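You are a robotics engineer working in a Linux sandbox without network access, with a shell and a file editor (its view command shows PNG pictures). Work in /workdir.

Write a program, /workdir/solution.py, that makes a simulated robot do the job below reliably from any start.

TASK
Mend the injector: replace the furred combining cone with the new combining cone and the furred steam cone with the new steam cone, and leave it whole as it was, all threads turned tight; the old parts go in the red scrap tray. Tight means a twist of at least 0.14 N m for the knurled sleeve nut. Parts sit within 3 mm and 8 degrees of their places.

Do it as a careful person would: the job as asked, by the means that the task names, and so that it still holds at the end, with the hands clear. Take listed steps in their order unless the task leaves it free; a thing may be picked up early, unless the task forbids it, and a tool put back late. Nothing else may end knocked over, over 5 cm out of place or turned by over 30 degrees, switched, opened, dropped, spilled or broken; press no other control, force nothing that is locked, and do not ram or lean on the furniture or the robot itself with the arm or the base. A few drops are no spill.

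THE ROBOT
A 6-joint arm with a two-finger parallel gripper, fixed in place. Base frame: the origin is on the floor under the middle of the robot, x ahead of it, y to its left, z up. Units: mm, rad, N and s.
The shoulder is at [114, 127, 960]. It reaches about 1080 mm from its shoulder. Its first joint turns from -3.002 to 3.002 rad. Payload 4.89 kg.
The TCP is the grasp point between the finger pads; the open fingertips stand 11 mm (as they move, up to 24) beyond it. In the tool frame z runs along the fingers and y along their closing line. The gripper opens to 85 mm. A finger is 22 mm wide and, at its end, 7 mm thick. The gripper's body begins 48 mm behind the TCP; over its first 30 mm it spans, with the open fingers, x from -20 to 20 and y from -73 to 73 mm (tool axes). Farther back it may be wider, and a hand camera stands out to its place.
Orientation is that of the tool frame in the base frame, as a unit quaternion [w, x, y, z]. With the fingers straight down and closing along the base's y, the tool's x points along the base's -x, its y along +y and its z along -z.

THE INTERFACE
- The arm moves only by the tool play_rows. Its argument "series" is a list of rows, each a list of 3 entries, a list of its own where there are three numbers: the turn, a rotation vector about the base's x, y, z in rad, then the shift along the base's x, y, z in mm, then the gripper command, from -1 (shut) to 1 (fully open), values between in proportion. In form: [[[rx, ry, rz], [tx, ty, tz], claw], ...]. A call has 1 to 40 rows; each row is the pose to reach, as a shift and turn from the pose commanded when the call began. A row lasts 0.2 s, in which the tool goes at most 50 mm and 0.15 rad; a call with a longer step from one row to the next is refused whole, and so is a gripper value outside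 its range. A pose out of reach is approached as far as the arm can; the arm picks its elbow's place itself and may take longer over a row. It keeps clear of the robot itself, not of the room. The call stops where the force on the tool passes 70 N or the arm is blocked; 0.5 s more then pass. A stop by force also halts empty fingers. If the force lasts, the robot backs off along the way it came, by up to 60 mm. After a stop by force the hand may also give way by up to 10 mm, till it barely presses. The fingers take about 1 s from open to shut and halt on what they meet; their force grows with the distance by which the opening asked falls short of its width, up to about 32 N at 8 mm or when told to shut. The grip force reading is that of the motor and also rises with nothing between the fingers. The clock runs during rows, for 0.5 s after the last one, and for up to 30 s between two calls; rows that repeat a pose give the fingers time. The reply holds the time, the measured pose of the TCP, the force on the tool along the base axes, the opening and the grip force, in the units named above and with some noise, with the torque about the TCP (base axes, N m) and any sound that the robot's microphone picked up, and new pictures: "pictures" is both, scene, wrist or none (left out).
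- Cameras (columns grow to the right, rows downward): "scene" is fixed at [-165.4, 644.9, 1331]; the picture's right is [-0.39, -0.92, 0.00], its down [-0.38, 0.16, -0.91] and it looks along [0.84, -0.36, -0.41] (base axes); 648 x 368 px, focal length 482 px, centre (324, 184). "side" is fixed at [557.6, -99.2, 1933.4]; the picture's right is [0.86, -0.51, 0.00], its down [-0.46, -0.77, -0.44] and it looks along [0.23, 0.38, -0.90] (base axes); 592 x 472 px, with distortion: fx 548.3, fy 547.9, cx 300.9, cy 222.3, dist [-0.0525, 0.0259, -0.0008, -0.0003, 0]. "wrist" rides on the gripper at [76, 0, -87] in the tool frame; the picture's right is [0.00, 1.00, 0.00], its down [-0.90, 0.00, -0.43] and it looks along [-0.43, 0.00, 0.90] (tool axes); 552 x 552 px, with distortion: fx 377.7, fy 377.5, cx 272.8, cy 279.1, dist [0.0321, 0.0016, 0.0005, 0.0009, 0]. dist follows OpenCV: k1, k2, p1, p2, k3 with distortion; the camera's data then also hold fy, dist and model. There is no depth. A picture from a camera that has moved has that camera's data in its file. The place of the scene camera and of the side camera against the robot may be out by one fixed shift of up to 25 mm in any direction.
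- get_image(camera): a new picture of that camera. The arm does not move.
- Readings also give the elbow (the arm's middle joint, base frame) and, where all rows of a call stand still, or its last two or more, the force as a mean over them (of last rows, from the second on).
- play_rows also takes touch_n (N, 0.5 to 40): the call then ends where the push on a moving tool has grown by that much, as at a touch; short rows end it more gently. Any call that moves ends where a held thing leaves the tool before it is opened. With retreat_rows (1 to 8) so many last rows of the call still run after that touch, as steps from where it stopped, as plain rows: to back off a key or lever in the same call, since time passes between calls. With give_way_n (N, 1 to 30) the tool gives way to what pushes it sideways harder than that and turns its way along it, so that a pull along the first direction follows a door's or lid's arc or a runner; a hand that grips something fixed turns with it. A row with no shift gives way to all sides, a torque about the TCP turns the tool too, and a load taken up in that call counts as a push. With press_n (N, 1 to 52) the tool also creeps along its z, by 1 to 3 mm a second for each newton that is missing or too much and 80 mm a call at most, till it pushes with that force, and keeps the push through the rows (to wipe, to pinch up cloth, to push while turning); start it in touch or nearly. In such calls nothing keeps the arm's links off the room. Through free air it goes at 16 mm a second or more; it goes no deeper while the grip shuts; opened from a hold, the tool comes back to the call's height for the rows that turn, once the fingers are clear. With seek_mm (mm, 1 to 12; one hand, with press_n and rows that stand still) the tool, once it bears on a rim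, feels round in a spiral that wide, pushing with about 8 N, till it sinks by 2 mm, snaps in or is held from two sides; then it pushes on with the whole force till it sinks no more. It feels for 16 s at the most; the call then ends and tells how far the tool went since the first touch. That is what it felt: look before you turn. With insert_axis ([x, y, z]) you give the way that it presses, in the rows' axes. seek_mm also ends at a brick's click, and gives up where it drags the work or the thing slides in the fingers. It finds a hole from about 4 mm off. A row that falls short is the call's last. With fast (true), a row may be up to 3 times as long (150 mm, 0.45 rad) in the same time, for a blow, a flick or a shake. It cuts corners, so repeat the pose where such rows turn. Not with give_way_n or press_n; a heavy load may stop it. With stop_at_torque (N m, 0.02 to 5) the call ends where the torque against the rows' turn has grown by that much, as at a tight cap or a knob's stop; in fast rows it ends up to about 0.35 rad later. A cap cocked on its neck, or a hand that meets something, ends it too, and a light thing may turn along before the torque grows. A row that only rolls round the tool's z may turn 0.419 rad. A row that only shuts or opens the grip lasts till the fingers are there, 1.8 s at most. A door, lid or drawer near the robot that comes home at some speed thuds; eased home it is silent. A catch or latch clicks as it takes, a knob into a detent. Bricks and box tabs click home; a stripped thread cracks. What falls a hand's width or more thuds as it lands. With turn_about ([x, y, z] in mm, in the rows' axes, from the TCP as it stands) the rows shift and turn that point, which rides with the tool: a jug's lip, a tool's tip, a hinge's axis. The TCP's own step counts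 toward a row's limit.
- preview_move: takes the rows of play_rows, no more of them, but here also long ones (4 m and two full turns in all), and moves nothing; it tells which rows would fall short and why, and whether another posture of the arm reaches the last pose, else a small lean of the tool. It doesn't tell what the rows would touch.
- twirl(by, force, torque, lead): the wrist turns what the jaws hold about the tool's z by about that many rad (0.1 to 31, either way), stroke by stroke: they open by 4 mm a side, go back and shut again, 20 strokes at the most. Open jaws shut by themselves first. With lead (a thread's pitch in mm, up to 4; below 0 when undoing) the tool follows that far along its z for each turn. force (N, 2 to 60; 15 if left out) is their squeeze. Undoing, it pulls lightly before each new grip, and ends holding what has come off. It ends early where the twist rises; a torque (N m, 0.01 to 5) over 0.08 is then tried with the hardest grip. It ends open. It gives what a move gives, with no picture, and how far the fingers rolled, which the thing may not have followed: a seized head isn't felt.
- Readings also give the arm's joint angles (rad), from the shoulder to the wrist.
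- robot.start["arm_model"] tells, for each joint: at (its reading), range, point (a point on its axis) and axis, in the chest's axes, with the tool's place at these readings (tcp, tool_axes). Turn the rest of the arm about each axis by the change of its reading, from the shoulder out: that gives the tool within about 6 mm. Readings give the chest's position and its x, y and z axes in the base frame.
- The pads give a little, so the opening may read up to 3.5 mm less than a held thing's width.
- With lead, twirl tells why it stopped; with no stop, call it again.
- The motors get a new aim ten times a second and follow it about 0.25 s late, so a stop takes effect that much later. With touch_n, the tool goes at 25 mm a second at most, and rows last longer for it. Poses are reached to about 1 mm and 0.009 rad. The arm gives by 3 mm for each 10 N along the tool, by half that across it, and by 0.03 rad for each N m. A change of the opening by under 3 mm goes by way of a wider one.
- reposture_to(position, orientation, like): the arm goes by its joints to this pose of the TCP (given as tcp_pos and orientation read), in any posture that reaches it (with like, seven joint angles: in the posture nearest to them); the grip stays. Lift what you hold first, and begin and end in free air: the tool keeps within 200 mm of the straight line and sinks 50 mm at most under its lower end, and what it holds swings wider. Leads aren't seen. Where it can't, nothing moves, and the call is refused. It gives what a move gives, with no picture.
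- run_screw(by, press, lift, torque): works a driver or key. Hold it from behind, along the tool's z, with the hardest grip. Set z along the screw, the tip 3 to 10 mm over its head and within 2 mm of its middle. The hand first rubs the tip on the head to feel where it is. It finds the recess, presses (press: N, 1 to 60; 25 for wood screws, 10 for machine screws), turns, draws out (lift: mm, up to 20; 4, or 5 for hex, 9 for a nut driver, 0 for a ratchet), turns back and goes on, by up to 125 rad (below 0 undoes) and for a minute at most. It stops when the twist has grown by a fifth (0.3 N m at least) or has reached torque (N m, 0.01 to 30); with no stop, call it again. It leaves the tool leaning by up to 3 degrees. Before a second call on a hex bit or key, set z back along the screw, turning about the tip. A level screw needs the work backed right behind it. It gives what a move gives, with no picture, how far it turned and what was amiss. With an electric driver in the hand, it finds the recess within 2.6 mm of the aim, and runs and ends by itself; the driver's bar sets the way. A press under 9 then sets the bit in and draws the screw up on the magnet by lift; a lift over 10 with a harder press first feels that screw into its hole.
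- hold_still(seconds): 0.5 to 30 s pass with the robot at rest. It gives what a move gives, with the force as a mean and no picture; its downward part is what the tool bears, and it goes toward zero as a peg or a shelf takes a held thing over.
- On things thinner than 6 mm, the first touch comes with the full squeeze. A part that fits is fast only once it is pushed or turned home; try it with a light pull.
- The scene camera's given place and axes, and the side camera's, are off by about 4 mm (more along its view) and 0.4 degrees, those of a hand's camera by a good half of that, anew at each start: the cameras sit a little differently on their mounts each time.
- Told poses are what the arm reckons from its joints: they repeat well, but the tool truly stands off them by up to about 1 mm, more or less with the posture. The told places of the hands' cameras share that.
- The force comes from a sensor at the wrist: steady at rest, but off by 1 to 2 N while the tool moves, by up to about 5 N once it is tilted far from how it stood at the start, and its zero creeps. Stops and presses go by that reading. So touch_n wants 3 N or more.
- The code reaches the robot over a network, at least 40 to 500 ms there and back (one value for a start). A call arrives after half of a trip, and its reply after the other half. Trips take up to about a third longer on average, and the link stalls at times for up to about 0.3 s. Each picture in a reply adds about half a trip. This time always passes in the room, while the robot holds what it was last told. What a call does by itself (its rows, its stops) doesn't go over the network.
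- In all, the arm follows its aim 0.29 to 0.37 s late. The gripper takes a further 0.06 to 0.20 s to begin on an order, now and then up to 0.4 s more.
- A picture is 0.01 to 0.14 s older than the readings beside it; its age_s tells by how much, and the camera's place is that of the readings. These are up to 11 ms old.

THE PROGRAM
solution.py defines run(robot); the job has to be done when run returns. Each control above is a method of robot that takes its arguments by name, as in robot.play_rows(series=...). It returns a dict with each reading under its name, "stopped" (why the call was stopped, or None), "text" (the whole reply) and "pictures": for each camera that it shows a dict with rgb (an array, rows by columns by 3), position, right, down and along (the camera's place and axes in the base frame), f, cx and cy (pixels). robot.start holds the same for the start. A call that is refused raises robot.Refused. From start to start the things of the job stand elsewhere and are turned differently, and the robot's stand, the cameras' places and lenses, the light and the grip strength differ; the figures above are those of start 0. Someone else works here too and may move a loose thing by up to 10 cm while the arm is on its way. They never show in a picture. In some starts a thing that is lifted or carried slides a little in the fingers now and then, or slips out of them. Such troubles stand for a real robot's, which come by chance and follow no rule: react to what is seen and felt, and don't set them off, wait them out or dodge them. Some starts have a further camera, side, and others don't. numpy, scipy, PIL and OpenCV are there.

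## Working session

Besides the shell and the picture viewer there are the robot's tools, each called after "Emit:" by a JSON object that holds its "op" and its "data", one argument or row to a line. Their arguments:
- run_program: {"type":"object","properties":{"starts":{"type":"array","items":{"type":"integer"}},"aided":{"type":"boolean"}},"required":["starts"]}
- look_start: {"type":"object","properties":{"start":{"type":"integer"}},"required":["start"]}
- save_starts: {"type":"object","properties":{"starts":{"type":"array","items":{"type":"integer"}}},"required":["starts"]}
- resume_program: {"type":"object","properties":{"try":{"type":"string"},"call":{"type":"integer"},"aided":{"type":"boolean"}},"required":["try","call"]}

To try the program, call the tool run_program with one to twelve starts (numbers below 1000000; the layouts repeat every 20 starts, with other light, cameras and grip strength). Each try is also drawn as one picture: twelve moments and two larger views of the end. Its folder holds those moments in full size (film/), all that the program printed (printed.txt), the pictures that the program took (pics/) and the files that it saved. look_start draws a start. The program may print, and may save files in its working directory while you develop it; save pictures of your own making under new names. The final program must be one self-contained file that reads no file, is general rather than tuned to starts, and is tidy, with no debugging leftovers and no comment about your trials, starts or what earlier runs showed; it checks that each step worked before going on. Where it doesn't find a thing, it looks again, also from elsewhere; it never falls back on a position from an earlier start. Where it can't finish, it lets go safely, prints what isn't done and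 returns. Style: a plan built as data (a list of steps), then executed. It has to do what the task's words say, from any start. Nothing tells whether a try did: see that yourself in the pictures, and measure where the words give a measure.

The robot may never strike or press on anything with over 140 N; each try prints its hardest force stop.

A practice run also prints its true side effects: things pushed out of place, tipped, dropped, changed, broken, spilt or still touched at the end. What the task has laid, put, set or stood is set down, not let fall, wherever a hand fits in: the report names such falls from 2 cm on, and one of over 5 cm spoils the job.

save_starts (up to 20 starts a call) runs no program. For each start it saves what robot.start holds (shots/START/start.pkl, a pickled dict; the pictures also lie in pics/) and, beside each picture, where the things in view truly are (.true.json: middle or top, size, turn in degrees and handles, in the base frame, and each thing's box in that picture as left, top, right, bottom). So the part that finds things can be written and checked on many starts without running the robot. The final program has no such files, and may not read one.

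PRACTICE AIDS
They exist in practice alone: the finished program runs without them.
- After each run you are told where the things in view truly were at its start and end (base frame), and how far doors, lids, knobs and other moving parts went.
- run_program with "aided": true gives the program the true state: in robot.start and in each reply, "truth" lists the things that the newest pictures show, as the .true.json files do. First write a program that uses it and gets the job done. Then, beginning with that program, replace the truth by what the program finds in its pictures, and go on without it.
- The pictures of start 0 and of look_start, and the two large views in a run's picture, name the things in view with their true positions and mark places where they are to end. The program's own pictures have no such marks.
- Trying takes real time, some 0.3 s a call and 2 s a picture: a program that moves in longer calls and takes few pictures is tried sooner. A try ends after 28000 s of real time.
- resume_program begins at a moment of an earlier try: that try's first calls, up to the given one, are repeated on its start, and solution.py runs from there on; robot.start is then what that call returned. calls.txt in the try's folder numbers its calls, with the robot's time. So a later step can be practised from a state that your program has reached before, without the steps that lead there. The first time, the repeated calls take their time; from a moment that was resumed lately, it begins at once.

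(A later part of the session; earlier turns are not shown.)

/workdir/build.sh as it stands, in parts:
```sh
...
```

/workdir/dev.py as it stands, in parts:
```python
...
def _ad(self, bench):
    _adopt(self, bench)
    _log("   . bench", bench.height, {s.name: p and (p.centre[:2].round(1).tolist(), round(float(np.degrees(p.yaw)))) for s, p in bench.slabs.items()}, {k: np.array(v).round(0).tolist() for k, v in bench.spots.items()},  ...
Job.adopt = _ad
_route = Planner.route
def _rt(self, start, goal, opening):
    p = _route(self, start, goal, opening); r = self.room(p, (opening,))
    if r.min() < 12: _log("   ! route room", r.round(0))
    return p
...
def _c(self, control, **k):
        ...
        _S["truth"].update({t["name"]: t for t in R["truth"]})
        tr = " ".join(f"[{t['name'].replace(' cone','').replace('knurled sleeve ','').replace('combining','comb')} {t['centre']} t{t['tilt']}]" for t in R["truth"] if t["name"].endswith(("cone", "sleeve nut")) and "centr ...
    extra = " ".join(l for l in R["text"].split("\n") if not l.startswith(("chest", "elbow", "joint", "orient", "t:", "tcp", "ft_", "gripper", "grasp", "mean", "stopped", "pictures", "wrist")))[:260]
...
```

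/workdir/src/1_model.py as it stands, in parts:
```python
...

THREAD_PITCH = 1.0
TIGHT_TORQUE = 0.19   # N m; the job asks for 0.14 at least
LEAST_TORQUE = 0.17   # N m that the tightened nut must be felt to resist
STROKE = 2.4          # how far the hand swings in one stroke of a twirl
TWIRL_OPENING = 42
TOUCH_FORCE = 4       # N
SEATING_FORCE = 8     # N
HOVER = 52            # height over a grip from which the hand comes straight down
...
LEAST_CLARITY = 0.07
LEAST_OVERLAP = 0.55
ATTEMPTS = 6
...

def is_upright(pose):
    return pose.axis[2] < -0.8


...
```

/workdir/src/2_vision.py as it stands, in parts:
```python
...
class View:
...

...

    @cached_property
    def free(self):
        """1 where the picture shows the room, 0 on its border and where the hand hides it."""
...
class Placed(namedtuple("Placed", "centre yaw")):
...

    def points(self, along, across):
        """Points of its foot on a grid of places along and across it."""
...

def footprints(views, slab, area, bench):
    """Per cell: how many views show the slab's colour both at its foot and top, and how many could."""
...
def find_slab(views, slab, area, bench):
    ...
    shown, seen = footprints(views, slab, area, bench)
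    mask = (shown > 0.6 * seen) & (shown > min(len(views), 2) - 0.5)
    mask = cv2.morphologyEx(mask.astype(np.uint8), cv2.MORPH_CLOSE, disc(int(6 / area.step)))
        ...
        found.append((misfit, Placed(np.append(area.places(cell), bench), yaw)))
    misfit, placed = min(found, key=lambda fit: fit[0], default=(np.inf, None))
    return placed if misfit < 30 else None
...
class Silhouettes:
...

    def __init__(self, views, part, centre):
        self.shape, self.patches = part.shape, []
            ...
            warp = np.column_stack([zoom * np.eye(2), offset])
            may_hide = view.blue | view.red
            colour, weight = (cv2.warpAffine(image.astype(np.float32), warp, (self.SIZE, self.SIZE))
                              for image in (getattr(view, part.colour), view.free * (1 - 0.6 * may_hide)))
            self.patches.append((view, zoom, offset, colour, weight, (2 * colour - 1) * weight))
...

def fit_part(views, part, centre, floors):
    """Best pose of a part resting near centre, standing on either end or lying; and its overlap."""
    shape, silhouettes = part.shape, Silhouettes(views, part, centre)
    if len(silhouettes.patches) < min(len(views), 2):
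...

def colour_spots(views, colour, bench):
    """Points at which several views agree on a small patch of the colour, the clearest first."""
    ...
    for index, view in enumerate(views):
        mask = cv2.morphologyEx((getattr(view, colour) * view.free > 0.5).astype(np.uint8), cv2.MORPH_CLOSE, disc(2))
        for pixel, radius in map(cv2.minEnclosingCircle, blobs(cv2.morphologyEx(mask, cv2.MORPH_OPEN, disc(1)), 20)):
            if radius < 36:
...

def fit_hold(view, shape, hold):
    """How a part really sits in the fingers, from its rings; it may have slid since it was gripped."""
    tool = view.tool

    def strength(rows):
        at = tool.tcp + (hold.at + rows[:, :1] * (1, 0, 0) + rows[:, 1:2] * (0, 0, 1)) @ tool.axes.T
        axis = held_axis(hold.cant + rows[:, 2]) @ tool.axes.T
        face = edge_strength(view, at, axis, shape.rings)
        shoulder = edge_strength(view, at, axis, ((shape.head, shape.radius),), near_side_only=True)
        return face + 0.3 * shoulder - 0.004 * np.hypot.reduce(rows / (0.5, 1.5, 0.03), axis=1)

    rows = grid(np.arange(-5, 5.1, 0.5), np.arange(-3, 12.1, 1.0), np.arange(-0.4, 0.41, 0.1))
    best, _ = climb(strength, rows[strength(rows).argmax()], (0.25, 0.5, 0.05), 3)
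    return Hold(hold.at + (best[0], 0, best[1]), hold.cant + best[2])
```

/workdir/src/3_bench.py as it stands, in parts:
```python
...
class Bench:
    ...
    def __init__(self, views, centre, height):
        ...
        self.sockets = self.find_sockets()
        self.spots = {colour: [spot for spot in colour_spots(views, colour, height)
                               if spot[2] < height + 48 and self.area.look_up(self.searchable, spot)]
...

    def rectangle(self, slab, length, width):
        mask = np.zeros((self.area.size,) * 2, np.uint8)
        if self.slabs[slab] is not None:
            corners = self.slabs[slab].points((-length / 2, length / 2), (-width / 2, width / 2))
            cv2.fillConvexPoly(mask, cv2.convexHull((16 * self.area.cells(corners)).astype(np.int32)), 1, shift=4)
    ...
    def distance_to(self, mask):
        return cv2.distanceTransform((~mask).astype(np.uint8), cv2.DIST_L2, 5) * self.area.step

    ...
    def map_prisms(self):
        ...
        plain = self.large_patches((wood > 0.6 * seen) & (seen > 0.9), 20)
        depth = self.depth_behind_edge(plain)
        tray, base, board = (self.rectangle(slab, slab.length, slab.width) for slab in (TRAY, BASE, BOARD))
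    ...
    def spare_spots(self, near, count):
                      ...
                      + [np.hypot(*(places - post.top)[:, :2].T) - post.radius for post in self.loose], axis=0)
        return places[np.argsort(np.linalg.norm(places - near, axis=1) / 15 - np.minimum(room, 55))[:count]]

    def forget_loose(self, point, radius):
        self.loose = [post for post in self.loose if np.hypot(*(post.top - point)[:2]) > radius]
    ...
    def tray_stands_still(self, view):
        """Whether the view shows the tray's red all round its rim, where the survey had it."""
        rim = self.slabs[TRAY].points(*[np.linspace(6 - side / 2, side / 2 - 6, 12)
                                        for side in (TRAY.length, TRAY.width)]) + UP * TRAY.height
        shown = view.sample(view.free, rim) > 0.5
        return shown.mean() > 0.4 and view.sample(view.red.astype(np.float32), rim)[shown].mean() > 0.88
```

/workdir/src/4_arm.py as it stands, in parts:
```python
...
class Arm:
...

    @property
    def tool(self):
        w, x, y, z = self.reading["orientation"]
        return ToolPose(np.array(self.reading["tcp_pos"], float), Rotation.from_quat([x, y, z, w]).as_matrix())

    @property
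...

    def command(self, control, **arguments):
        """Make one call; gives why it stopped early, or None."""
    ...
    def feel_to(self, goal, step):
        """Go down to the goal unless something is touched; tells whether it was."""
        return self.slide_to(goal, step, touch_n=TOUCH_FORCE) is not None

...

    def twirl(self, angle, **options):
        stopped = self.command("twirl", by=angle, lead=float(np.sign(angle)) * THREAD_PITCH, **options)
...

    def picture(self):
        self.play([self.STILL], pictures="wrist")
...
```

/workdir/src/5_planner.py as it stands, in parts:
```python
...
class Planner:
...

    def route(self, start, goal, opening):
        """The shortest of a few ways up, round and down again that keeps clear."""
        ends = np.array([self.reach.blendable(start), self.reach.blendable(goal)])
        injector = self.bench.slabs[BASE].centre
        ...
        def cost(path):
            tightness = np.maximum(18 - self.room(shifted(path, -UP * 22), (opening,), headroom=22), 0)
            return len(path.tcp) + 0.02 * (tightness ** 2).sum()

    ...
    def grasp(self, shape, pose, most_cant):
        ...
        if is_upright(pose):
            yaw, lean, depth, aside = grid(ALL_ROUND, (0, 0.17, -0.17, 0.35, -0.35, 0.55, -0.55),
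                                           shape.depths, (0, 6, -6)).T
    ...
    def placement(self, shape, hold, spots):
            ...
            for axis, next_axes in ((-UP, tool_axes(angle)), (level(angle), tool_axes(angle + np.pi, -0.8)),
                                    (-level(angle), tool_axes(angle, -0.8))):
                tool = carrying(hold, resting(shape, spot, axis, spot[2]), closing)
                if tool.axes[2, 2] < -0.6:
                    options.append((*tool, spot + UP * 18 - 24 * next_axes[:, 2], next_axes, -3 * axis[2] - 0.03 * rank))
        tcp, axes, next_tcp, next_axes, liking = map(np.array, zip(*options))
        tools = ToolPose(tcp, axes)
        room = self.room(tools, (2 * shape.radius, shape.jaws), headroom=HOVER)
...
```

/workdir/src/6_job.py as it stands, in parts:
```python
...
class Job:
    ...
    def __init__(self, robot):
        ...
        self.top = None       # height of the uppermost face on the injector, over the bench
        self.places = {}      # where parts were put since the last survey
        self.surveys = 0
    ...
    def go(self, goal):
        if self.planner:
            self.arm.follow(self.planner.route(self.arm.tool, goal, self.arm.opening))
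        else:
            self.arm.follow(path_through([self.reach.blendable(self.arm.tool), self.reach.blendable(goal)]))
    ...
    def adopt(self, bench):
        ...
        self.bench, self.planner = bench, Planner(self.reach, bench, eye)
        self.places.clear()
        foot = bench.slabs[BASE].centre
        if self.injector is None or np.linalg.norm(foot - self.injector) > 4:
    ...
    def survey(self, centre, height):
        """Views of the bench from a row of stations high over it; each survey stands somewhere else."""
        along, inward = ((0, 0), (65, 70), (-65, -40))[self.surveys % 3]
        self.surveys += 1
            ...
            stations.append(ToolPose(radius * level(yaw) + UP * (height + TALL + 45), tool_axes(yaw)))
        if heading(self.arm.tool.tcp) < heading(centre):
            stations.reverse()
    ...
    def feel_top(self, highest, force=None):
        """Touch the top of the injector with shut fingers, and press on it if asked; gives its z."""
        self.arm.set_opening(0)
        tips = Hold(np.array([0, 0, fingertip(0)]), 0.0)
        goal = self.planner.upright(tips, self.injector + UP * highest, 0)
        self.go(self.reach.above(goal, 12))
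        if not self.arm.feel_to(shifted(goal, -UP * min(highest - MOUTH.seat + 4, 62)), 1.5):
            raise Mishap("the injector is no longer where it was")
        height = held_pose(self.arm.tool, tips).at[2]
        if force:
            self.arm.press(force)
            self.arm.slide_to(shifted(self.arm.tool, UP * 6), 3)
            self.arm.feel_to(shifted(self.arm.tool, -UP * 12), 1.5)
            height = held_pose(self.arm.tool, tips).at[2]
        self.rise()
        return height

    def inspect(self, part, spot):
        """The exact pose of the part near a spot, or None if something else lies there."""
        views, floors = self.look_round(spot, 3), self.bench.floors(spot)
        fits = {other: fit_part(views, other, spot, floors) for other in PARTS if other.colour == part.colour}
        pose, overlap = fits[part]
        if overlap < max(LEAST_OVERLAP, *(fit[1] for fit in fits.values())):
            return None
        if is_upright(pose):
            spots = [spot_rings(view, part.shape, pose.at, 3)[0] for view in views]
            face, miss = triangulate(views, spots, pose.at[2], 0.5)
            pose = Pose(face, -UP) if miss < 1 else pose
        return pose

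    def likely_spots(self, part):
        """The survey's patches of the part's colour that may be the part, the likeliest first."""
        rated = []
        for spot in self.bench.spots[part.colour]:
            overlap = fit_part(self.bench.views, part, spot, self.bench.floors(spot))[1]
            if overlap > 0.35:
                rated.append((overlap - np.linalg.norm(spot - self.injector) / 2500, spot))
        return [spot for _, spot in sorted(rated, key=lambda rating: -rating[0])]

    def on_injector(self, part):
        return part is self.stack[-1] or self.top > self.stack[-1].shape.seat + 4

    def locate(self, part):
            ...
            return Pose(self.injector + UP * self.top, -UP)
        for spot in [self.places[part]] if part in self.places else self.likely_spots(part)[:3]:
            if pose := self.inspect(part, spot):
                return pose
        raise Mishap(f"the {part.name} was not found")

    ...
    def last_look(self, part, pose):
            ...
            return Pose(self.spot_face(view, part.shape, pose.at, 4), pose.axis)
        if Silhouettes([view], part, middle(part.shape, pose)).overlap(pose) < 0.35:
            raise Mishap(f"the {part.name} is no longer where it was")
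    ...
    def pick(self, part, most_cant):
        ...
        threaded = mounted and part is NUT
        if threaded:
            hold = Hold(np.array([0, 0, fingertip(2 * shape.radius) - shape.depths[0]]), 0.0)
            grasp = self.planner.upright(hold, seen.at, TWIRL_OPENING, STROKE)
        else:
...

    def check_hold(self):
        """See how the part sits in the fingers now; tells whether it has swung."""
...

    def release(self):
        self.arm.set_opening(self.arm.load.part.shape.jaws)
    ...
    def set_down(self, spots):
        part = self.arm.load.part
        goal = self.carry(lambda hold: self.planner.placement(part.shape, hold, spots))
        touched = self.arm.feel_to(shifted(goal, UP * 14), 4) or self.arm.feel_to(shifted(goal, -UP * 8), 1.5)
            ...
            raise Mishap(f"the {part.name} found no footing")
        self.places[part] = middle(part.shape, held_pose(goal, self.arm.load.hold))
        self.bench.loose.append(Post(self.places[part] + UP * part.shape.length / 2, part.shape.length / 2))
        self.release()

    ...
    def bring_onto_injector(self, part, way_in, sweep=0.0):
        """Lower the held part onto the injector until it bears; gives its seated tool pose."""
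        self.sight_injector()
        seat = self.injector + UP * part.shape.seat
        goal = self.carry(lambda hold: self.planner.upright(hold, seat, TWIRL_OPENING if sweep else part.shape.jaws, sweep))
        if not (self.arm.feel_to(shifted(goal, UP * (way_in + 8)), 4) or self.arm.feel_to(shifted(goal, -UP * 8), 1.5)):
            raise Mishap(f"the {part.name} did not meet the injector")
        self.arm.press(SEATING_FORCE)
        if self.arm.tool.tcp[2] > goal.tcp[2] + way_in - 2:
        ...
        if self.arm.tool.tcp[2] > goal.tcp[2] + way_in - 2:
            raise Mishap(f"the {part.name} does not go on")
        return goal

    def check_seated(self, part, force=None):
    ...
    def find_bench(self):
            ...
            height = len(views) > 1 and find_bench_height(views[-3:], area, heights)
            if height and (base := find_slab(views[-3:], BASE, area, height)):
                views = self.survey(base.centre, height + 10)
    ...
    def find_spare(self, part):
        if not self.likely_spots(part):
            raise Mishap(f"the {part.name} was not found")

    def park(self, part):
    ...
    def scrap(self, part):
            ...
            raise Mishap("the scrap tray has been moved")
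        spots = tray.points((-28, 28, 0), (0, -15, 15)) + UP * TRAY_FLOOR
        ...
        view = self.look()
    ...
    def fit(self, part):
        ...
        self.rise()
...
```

```bash
cd /workdir && cat > p1.py <<'E'
import re
def sub(f, a, b, n=1):
    p=f'/workdir/src/{f}'; import glob; p=glob.glob(p+'*')[0]; s=open(p).read()
    assert s.count(a)>=1, (f, a[:60])
    assert n==0 or s.count(a)==n, (f, a[:60], s.count(a))
    open(p,'w').write(s.replace(a,b))
def between(f, a, b, new):
    import glob; p=glob.glob(f'/workdir/src/{f}*')[0]; s=open(p).read()
    i=s.index(a); j=s.index(b,i+1) if b else len(s)
    open(p,'w').write(s[:i]+new+s[j:])
E
cat > p2.py <<'E'
from p1 import *
between('1','THREAD_PITCH = 1.0','TOUCH_FORCE','''THREAD_PITCH = 1.0
STROKE = 4.4          # how far the hand turns the nut between two grips
MOST_STROKES = 12
SNUG_TORQUE = 0.08    # N m at which quick turning gives way to slow tightening
TIGHT_TORQUE = 0.19   # N m; the job asks for 0.14 at least
LEAST_TORQUE = 0.16   # N m that the tightened nut must be felt to resist
''')
sub('1','LEAST_OVERLAP = 0.55','LEAST_OVERLAP = 0.68')
sub('1','''def is_upright(pose):''','''def reversed_pose(shape, pose):
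    return Pose(pose.at + shape.length * pose.axis, -pose.axis)


def is_upright(pose):''')
# vision
sub('2','''    @cached_property
    def wood(self):''','''    def uncovered(self, things):
        """Like free, but also 0 on these things, given as (shape, pose)."""
        mask = self.free.copy()
        for shape, pose in things:
            pixels = np.clip(self.pixels(np.concatenate(outline(shape, pose))), -3000, 3000)
            hull = cv2.convexHull(pixels.astype(np.int32))
            cv2.polylines(cv2.fillConvexPoly(mask, hull, 0), [hull], True, 0, 5)
        return mask

    @cached_property
    def wood(self):''')
between('2','    def points(self, along, across):','def footprints','''    def points(self, places):
        """Points of its foot, given by their places along and across it."""
        return self.centre + places @ level(self.yaw + np.array([0, np.pi / 2]))

    def rim(self, length, width):
        square = grid(*[np.linspace(-0.5, 0.5, 13)] * 2)
        return self.points(square[np.abs(square).max(axis=1) == 0.5] * (length, width))


''')
between('2','    mask = (shown > 0.6 * seen)','    misfit, placed = min(','''    least = min(len(views), 2) - 0.5
    mask = ((shown > 0.6 * seen) & (shown > least)).astype(np.uint8)
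    mask = cv2.morphologyEx(mask, cv2.MORPH_CLOSE, disc(int(6 / area.step)))
    found = []
    for contour in blobs(mask, 0.35 * slab.length * slab.width / area.step ** 2):
        cell, sides, degrees = cv2.minAreaRect(contour)
        placed = Placed(np.append(area.places(cell), bench), np.radians(degrees + 90 * (sides[1] > sides[0])))
        if area.look_up(seen > least, placed.rim(slab.length + 30, slab.width + 30)).mean() > 0.6:
            found.append((np.abs((np.sort(sides) + 1) * area.step - (slab.width, slab.length)).sum(), placed))
''')
sub('2','def __init__(self, views, part, centre):','def __init__(self, views, part, centre, others):')
sub('2','''            may_hide = view.blue | view.red
''','''            trust = view.uncovered(others) * (1 - 0.6 * (view.blue | view.red))
''')
sub('2','for image in (getattr(view, part.colour), view.free * (1 - 0.6 * may_hide)))','for image in (getattr(view, part.colour), trust))')
sub('2','''def fit_part(views, part, centre, floors):''','''def fit_part(views, part, centre, floors, others):''')
sub('2','Silhouettes(views, part, centre)','Silhouettes(views, part, centre, others)')
sub('2','def colour_spots(views, colour, bench):','def colour_spots(views, colour, bench, others):')
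sub('2','''        mask = cv2.morphologyEx((getattr(view, colour) * view.free > 0.5).astype(np.uint8), cv2.MORPH_CLOSE, disc(2))
''','''        mask = (getattr(view, colour) * view.uncovered(others) > 0.5).astype(np.uint8)
        mask = cv2.morphologyEx(mask, cv2.MORPH_CLOSE, disc(2))
''')
between('2','def fit_hold',None,'''def fit_hold(view, shape, hold):
    """How a part sits in the fingers; it counts as unmoved unless its rings clearly show that it has slid."""
    tool = view.tool
    if not -0.6 < hold.cant < 1.9:
        return hold

    def strength(slides):
        at = tool.tcp + (hold.at + slides * held_axis(hold.cant)) @ tool.axes.T
        return edge_strength(view, at, held_pose(tool, hold).axis, shape.rings)

    slides = np.arange(-4, 14, 0.25)[:, None]
    strengths = strength(slides)
    if strengths.max() < strengths[np.abs(slides[:, 0]) < 2].max() + 0.04:
        return hold
    return Hold(hold.at + slides[strengths.argmax()] * held_axis(hold.cant), hold.cant)


''')
# bench
between('3','        self.spots = {colour','    def rectangle','''        self.loose = [Post(spot + UP * 18, 10) for colour in ("brass", "furred") for spot in self.spots(colour)]

    def spots(self, colour, others=()):
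        """Where small things of this colour lie about, apart from those already known."""
        return [spot for spot in colour_spots(self.views, colour, self.height, others)
                if spot[2] < self.height + 48 and self.area.look_up(self.searchable, spot)]

''')
sub('3','self.slabs[slab].points((-length / 2, length / 2), (-width / 2, width / 2))','self.slabs[slab].rim(length, width)')
sub('3','return cv2.distanceTransform((~mask).astype(np.uint8), cv2.DIST_L2, 5) * self.area.step','return np.minimum(cv2.distanceTransform((~mask).astype(np.uint8), cv2.DIST_L2, 5), 1000) * self.area.step')
sub('3','        depth = self.depth_behind_edge(plain)','        self.depth = depth = self.depth_behind_edge(plain)')
between('3','        return places[np.argsort(','    def forget_loose','''        merit = (np.minimum(room, 55) + np.minimum(self.area.look_up(self.depth, places), 150) / 6
                 - np.linalg.norm(places - near, axis=1) / 15)
        return places[np.argsort(-merit)[:count]]

''')
between('3','        rim = self.slabs[TRAY].points(','        shown = view','''        rim = self.slabs[TRAY].rim(TRAY.length - 14, TRAY.width - 14) + UP * TRAY.height
''')
# arm
between('4','    def twirl(','    def picture','''    def roll(self, angle, rise, step, **options):
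        """Turn the hand about the upright and raise it, in rows of this much turn."""
        shares = np.linspace(0, 1, int(np.ceil(abs(angle) / step)) + 1)[1:]
        return self.play([(UP * angle * share, UP * rise * share) for share in shares], **options)

    def gives_to_pull(self):
        """Pull lightly upwards; the hand stays up only if what it holds comes along."""
        before = self.tool.tcp[2]
        self.play([(np.zeros(3), UP * rise) for rise in (1.2, 2.4, 3.6)])
        if self.tool.tcp[2] > before + 2:
            return True
        self.play([(np.zeros(3), -UP * 3.6)])
        return False

''')
sub('4','''    def command(self''','''    @property
    def twist(self):
        return self.reading["ft_torque"][2]

    def command(self''')
# planner
sub('5','def route(self, start, goal, opening):','def route(self, start, goal, opening, loaded):')
sub('5','''keeps clear."""
        ends''','''keeps clear; a load stays over the bench."""
        ends''')
sub('5','''            return len(path.tcp) + 0.02 * (tightness ** 2).sum()''','''            overhang = np.maximum(60 - self.bench.area.look_up(self.bench.depth, path.tcp), 0)
            return len(path.tcp) + 0.02 * (tightness ** 2).sum() + 0.03 * loaded * overhang.sum()''')
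sub('5','''                if tool.axes[2, 2] < -0.6:
                    options.append((*tool, spot + UP * 18 - 24 * next_axes[:, 2], next_axes, -3 * axis[2] - 0.03 * rank))
        tcp, axes, next_tcp, next_axes, liking = map(np.array, zip(*options))
''','''                if tool.axes[2, 2] < -0.6:
                    options.append((*tool, spot + UP * 18 - 24 * next_axes[:, 2], next_axes, -3 * axis[2] - 0.03 * rank))
        tcp, axes, next_tcp, next_axes, liking = map(np.array, zip(*options))
''')
sub('5','''(-level(angle), tool_axes(angle, -0.8))):''','''(-level(angle), tool_axes(angle, -0.8)), (UP, tool_axes(angle, 0.8))):''')
sub('5','''tool.axes[2, 2] < -0.6:''','''tool.axes[2, 2] < -0.62:''')
sub('5','''(0, 0.17, -0.17, 0.35, -0.35, 0.55, -0.55),''','''(0, 0.17, -0.17, 0.35, -0.35, 0.55, -0.55),''')
# job
sub('6','''        self.places = {}      # where parts were put since the last survey''','''        self.poses = {}       # of the loose parts, as last seen or put down''')
sub('6','goal, self.arm.opening))\n        else','goal, self.arm.opening, bool(self.arm.load)))\n        else')
sub('6','''        self.places.clear()
''','')
between('6','        along, inward = ((0, 0)','        if heading(self.arm.tool.tcp)','''        along, outward = ((0, 0), (65, 40), (-65, -25))[self.surveys % 3]
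        self.surveys += 1
        distance = np.hypot(*centre[:2])
        stations = []
        for offset, nearer in ((260, 100), (130, 40), (0, 100), (-130, 40), (-260, 100)):
            yaw = heading(centre) + (offset + along) / distance
            radius = min(distance, 850) + outward - nearer
            stations.append(ToolPose(radius * level(yaw) + UP * (height + TALL + 45), tool_axes(yaw)))
        if not self.arm.load:
            self.arm.set_opening(0)
''')
between('6','    def inspect(','    def on_injector','''    def others(self, part):
        return [(other.shape, pose) for other, pose in self.poses.items() if other is not part]

    def inspect(self, part, spot):
        """The exact pose of the part near a spot, or None if something else lies there."""
        views, floors = self.look_round(spot, 3), self.bench.floors(spot)
        fits = {rival: fit_part(views, rival, spot, floors, self.others(part))
                for rival in PARTS if rival.colour == part.colour}
        pose, overlap = fits[part]
        if overlap < max(LEAST_OVERLAP, *(fit[1] for fit in fits.values())):
            return None
        if is_upright(pose):
            spots = [spot_rings(view, part.shape, pose.at, 3)[0] for view in views]
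            face, miss = triangulate(views, spots, pose.at[2], 0.5)
            pose = Pose(face, -UP) if miss < 1 else pose
        return pose

    def likely_spots(self, part):
        """The survey's patches of the part's colour that may be the part, the likeliest first."""
        rated, others = [], self.others(part)
        for spot in self.bench.spots(part.colour, others):
            overlap = fit_part(self.bench.views, part, spot, self.bench.floors(spot), others)[1]
            if overlap > 0.2:
                rated.append((overlap - np.linalg.norm(spot - self.injector) / 1000, spot))
        return [spot for _, spot in sorted(rated, key=lambda rating: -rating[0])]

''')
between('6','        for spot in [self.places[part]]','        raise Mishap(f"the {part.name} was not found")','''        known = self.poses.pop(part, None)
        if known and is_upright(known):
            return known
        for spot in [middle(part.shape, known)] if known else self.likely_spots(part)[:4]:
            if pose := self.inspect(part, spot):
                return pose
''')
sub('6','middle(part.shape, pose)).overlap(pose)','middle(part.shape, pose), self.others(part)).overlap(pose)')
sub('6','seen.at, TWIRL_OPENING, STROKE)','seen.at, shape.jaws, STROKE)')
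between('6','''        if threaded:
            self.undo_thread''','    def check_hold','''        self.arm.set_opening(0)
        if not self.arm.spans(part, 1.6):
            self.arm.set_opening(max(shape.jaws, self.arm.opening + 6))
            raise Mishap(f"the fingers did not close on the {part.name}")
        if threaded:
            self.undo_thread()
        self.arm.load = Load(part, hold)
        if part is self.stack[-1]:
            self.stack.pop()
        self.top = self.stack[-1].shape.seat
        self.rise()

    def grip_anew(self, angle):
        """Let go of the nut, wind the hand back by an angle and grip at the same height again."""
        height = self.arm.tool.tcp[2]
        self.arm.set_opening(SLEEVE.jaws + 2)
        self.arm.roll(angle, height - self.arm.tool.tcp[2], 0.38)
        self.arm.set_opening(0)

    def undo_thread(self):
        """Unscrew the gripped nut until a light pull lifts it."""
        for _ in range(MOST_STROKES):
            self.arm.roll(STROKE, THREAD_PITCH * STROKE / (2 * np.pi), 0.3)
            if self.arm.gives_to_pull():
                return
            self.grip_anew(-STROKE)
        self.arm.set_opening(SLEEVE.jaws)
        raise Mishap("the sleeve nut does not come off")

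    def tighten_thread(self):
        """Screw the gripped nut down with a light push, slowly once it is snug; tells whether it came tight."""
        start, snug = self.arm.tool, False
        for _ in range(MOST_STROKES):
            if snug:
                at_rest = self.arm.twist
                if self.arm.roll(-0.6, -1, 0.015, stop_at_torque=TIGHT_TORQUE) and self.arm.twist - at_rest > LEAST_TORQUE:
                    return True
                snug = False
            else:
                snug = self.arm.roll(-STROKE, -1 - THREAD_PITCH * STROKE / (2 * np.pi), 0.112, stop_at_torque=SNUG_TORQUE)
            self.grip_anew(self.reach.posture(self.arm.tool).roll - self.reach.posture(start).roll)
        return False

''')
between('6','    def check_hold','    def release','''    def carry(self, goal):
        """Bring the held part over the place where this tool pose puts it; gives the pose, set right for any slide."""
        part, hold = self.arm.load
        self.go(self.reach.above(goal, HOVER))
        self.arm.load = Load(part, fit_hold(self.look(), part.shape, hold))
        return carrying(self.arm.load.hold, held_pose(goal, hold), goal.axes[:, 1])

''')
sub('6','self.carry(lambda hold: self.planner.placement(part.shape, hold, spots))','self.carry(self.planner.placement(part.shape, self.arm.load.hold, spots))')
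sub('6','''        self.places[part] = middle(part.shape, held_pose(goal, self.arm.load.hold))
        self.bench.loose.append(Post(self.places[part] + UP * part.shape.length / 2, part.shape.length / 2))
''','''        self.note(part, held_pose(goal, self.arm.load.hold))
''')
sub('6','''    def others(self''','''    def note(self, part, pose):
        """Enter a loose part in the map."""
        centre = middle(part.shape, pose)
        radius = part.shape.radius if abs(pose.axis[2]) > 0.8 else part.shape.length / 2
        self.poses[part] = pose
        self.bench.forget_loose(centre, part.shape.length / 2)
        self.bench.loose.append(Post(np.append(centre[:2], np.concatenate(outline(part.shape, pose))[:, 2].max()), radius + 1))

    def others(self''')
sub('6','''        self.sight_injector()
        seat = self.injector + UP * part.shape.seat
        goal = self.carry(lambda hold: self.planner.upright(hold, seat, TWIRL_OPENING if sweep else part.shape.jaws, sweep))
''','''        seat = self.injector + UP * part.shape.seat
        goal = self.carry(self.planner.upright(self.arm.load.hold, seat, part.shape.jaws, sweep))
''')
sub('6','''            raise Mishap(f"the {part.name} does not go on")
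        return goal
''','''            raise Mishap(f"the {part.name} does not go on")
''')
sub('6','until it bears; gives its seated tool pose.','until it bears.')
sub('6','''        if not self.likely_spots(part):
            raise Mishap(f"the {part.name} was not found")
''','''        self.note(part, self.locate(part))
''')
sub('6','tray.points((-28, 28, 0), (0, -15, 15))','tray.points(grid((-28, 28, 0), (0, -15, 15)))')
sub('6','round_it = self.places[part] +','round_it = middle(part.shape, self.poses[part]) +')
sub('6','''        self.take(part, MOST_CANT)''','''        self.sight_injector()
        self.take(part, MOST_CANT)''')
between('6','        self.take(part, 0.06)','        self.arm.set_opening(part.shape.jaws)\n        self.rise()\n        if not tight','''        self.sight_injector()
        self.take(part, 0.06)
        self.bring_onto_injector(part, 16, -STROKE)
        self.arm.load = None
        tight = self.tighten_thread()
''')
sub('6','''            if height and (base := find_slab(views[-3:], BASE, area, height)):''','''            if height and (base := find_slab(views[-3:], BASE, area, height)):''')
E
python3 p2.py && sed -i 's/{k: np.array(v).round(0).tolist() for k, v in bench.spots.items()}/[p.top.round().tolist() for p in bench.loose]/; s/def _rt(self, start, goal, opening):/def _rt(self, start, goal, opening, loaded):/; s/_route(self, start, goal, opening);/_route(self, start, goal, opening, loaded);/; s/_log("   ! route room", r.round(0))/_log("   ! route room", r.min().round(0), "at", r.argmin(), "of", len(r))/; s/if r.min() < 12/if r.min() < 3/' dev.py && python3 - <<'E'
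import re
s=open('/workdir/dev.py').read()
s=s.replace('''        tr = " ".join(''','''        if self.load:
            for t in R["truth"]:
                if t["name"].endswith(self.load.part.name):
                    _log("   . TRUE HOLD middle", ((np.array(t["centre"]) - self.tool.tcp) @ self.tool.axes).round(1), "believed", (self.load.hold.at + held_axis(self.load.hold.cant) * self.load.part.shape.length / 2).round(1), "tilt", t["tilt"], "believed", round(float(np.degrees(np.arccos(np.clip(-held_pose(self.tool, self.load.hold).axis[2], -1, 1))))))
        tr = "|| " + " ".join(''')
s=s.replace('''t["name"].endswith(("cone", "sleeve nut"))''','''t["name"].endswith(("cone", "sleeve nut", "injector body"))''')
open('/workdir/dev.py','w').write(s)
E
./build.sh dev; cat > t7.py <<'E'
from off import *
r=Reach(load(0))
for R in (780,820,850,880,900):
    print(R,[round(float(r.posture(ToolPose(R*level(y)+UP*1205,tool_axes(y))).slack)) for y in (0.1,0.3,0.7,1.2)])
print(r.roll_limit)
for s in range(20):
    t=truth(s); c=np.array(t['injector body']['centre']) if 'injector body' in t else None
    print(s, None if c is None else (round(np.hypot(*c[:2])),), end=' ')
import os
for run in ('009_start0','009_start9','009_start4','009_start17'):
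    ns=sorted(int(f[1:-4]) for f in os.listdir('runs/'+run) if f.startswith('v') and f.endswith('pkl'))[:11]
    vs=[L(run,n) for n in ns]; area=Area(np.zeros(3),1300,5); hs=1185-np.arange(180,520,7)
    for k in range(2,8):
        h=find_bench_height(vs[max(0,k-3):k],area,hs); b=h and find_slab(vs[max(0,k-3):k],BASE,area,h)
        if b: print(run,k,h,b); break
E
python3 t7.py
```

```text
1507 solution.py
780 [38, 36, 26, 6]
820 [6, 4, -6, -27]
850 [-18, -21, -31, -52]
880 [-43, -46, -56, -77]
900 [-60, -62, -73, -94]
3.05433
0 (825,) 1 (875,) 2 (880,) 3 (896,) 4 (830,) 5 (827,) 6 (815,) 7 (848,) 8 (818,) 9 (903,) 10 (909,) 11 (896,) 12 (830,) 13 (876,) 14 (795,) 15 (884,) 16 (733,) 17 (842,) 18 (874,) 19 (844,) 009_start0 2 830 Placed(centre=array([671.19, 521.78, 830.  ]), yaw=np.float64(3.058451294360555))
009_start9 2 851 Placed(centre=array([672.85, 619.73, 851.  ]), yaw=np.float64(1.6951513272827368))
009_start4 2 858 Placed(centre=array([657.1, 512.8, 858. ]), yaw=np.float64(2.49809150807632))
```

```bash
cd /workdir && cat > t7.py <<'E'
from off import *
import os
ims=[]
for run in ('009_start17','009_start0'):
    ns=sorted(int(f[1:-4]) for f in os.listdir('runs/'+run) if f.startswith('v') and f.endswith('pkl'))[:11]
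    vs=[L(run,n) for n in ns]; area=Area(np.zeros(3),1300,5); hs=1185-np.arange(180,520,7)
    for k in range(2,5):
        h=find_bench_height(vs[max(0,k-3):k],area,hs); b=h and find_slab(vs[max(0,k-3):k],BASE,area,h)
        print(run,k,h,b, h and find_slab(vs[max(0,k-3):k],TRAY,area,h))
    ims+=[cv2.resize(v.rgb,(368,368)) for v in vs[:4]]
sheet(ims,4,'a')
E
python3 t7.py
```

```text
009_start17 2 865 None Placed(centre=array([558.34, 596.35, 865.  ]), yaw=np.float64(2.582993349944155))
009_start17 3 865 None Placed(centre=array([558.12, 596.49, 865.  ]), yaw=np.float64(2.582993349944155))
009_start17 4 None None None
009_start0 2 830 Placed(centre=array([671.19, 521.78, 830.  ]), yaw=np.float64(3.058451294360555)) Placed(centre=array([550.29, 696.18, 830.  ]), yaw=np.float64(2.896614057551693))
009_start0 3 858 Placed(centre=array([654.31, 510.41, 858.  ]), yaw=np.float64(3.0702851838223766)) Placed(centre=array([533.97, 675.88, 858.  ]), yaw=np.float64(2.896614057551693))
009_start0 4 858 None Placed(centre=array([534.12, 676.47, 858.  ]), yaw=np.float64(2.896614057551693))
```

View /workdir/viz/a.png

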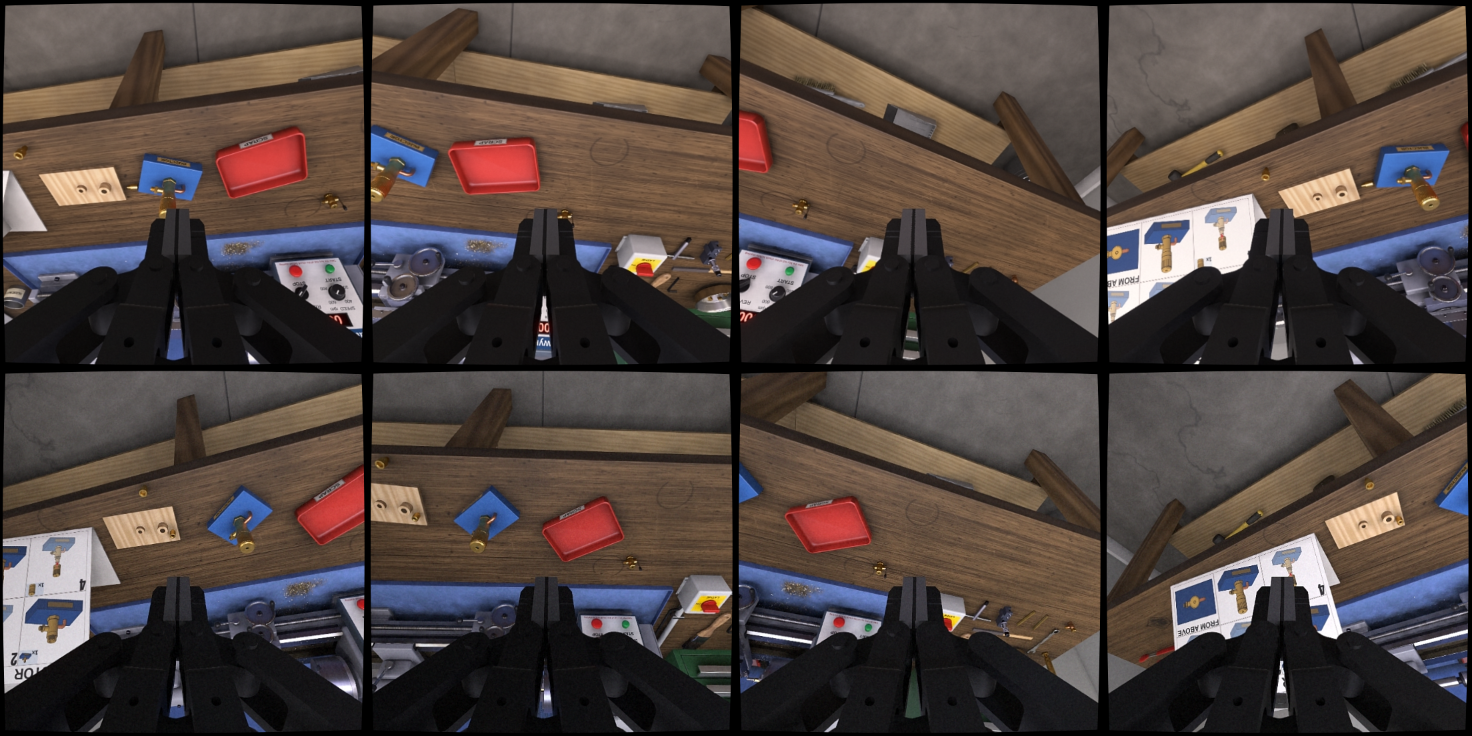

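```bash
cd /workdir && cat > p2.py <<'E'
from p1 import *
between('6','        along, outward = ((0, 0)','        if not self.arm.load:\n            self.arm.set_opening(0)','''        along = (0, 65, -65)[self.surveys % 3]
        self.surveys += 1
        distance = np.hypot(*centre[:2])
        stations = []
        for offset, lean in ((260, 0), (130, 0.22), (0, 0), (-130, 0.22), (-260, 0)):
            yaw = heading(centre) + (offset + along) / distance
            place = min(distance - 90, 760) * level(yaw) + UP * (height + TALL + 45)
            stations.append(ToolPose(place, tool_axes(yaw, lean)))
''')
between('6','        for turn in (0.2, 0.5, 0.8','                views = self.survey(base.centre','''        for turn in (0.05, 0.25, 0.45, 0.7, -0.2, -0.5, -0.8, -1.1, 1.0, 1.3, 1.6):
            yaw = np.clip(aim + turn, -2.5, 2.5)
            views.append(self.look(ToolPose(620 * level(yaw) + UP * (self.start.tcp[2] + 60), tool_axes(yaw, 0.3))))
            height = len(views) > 2 and find_bench_height(views, area, heights)
            if height and (base := find_slab(views, BASE, area, height)):
''')
E
python3 p2.py && ./build.sh dev && python3 - <<'E'
from tools import *
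for s in range(20):
    c=load(s)['pictures']['scene']; a=np.array(c['position'])+1100*np.array(c['along']); t=truth(s)['injector body']['centre']
    print(s, round(np.arctan2(t[1],t[0])-np.arctan2(a[1],a[0]),2), end=' | ')
E
```

```text
1507 solution.py
0 0.34 | 1 0.14 | 2 0.34 | 3 0.28 | 4 0.22 | 5 0.49 | 6 0.17 | 7 -0.02 | 8 0.2 | 9 0.25 | 10 0.07 | 11 0.07 | 12 0.24 | 13 0.21 | 14 0.19 | 15 0.14 | 16 0.24 | 17 0.17 | 18 0.19 | 19 0.2 | 
```

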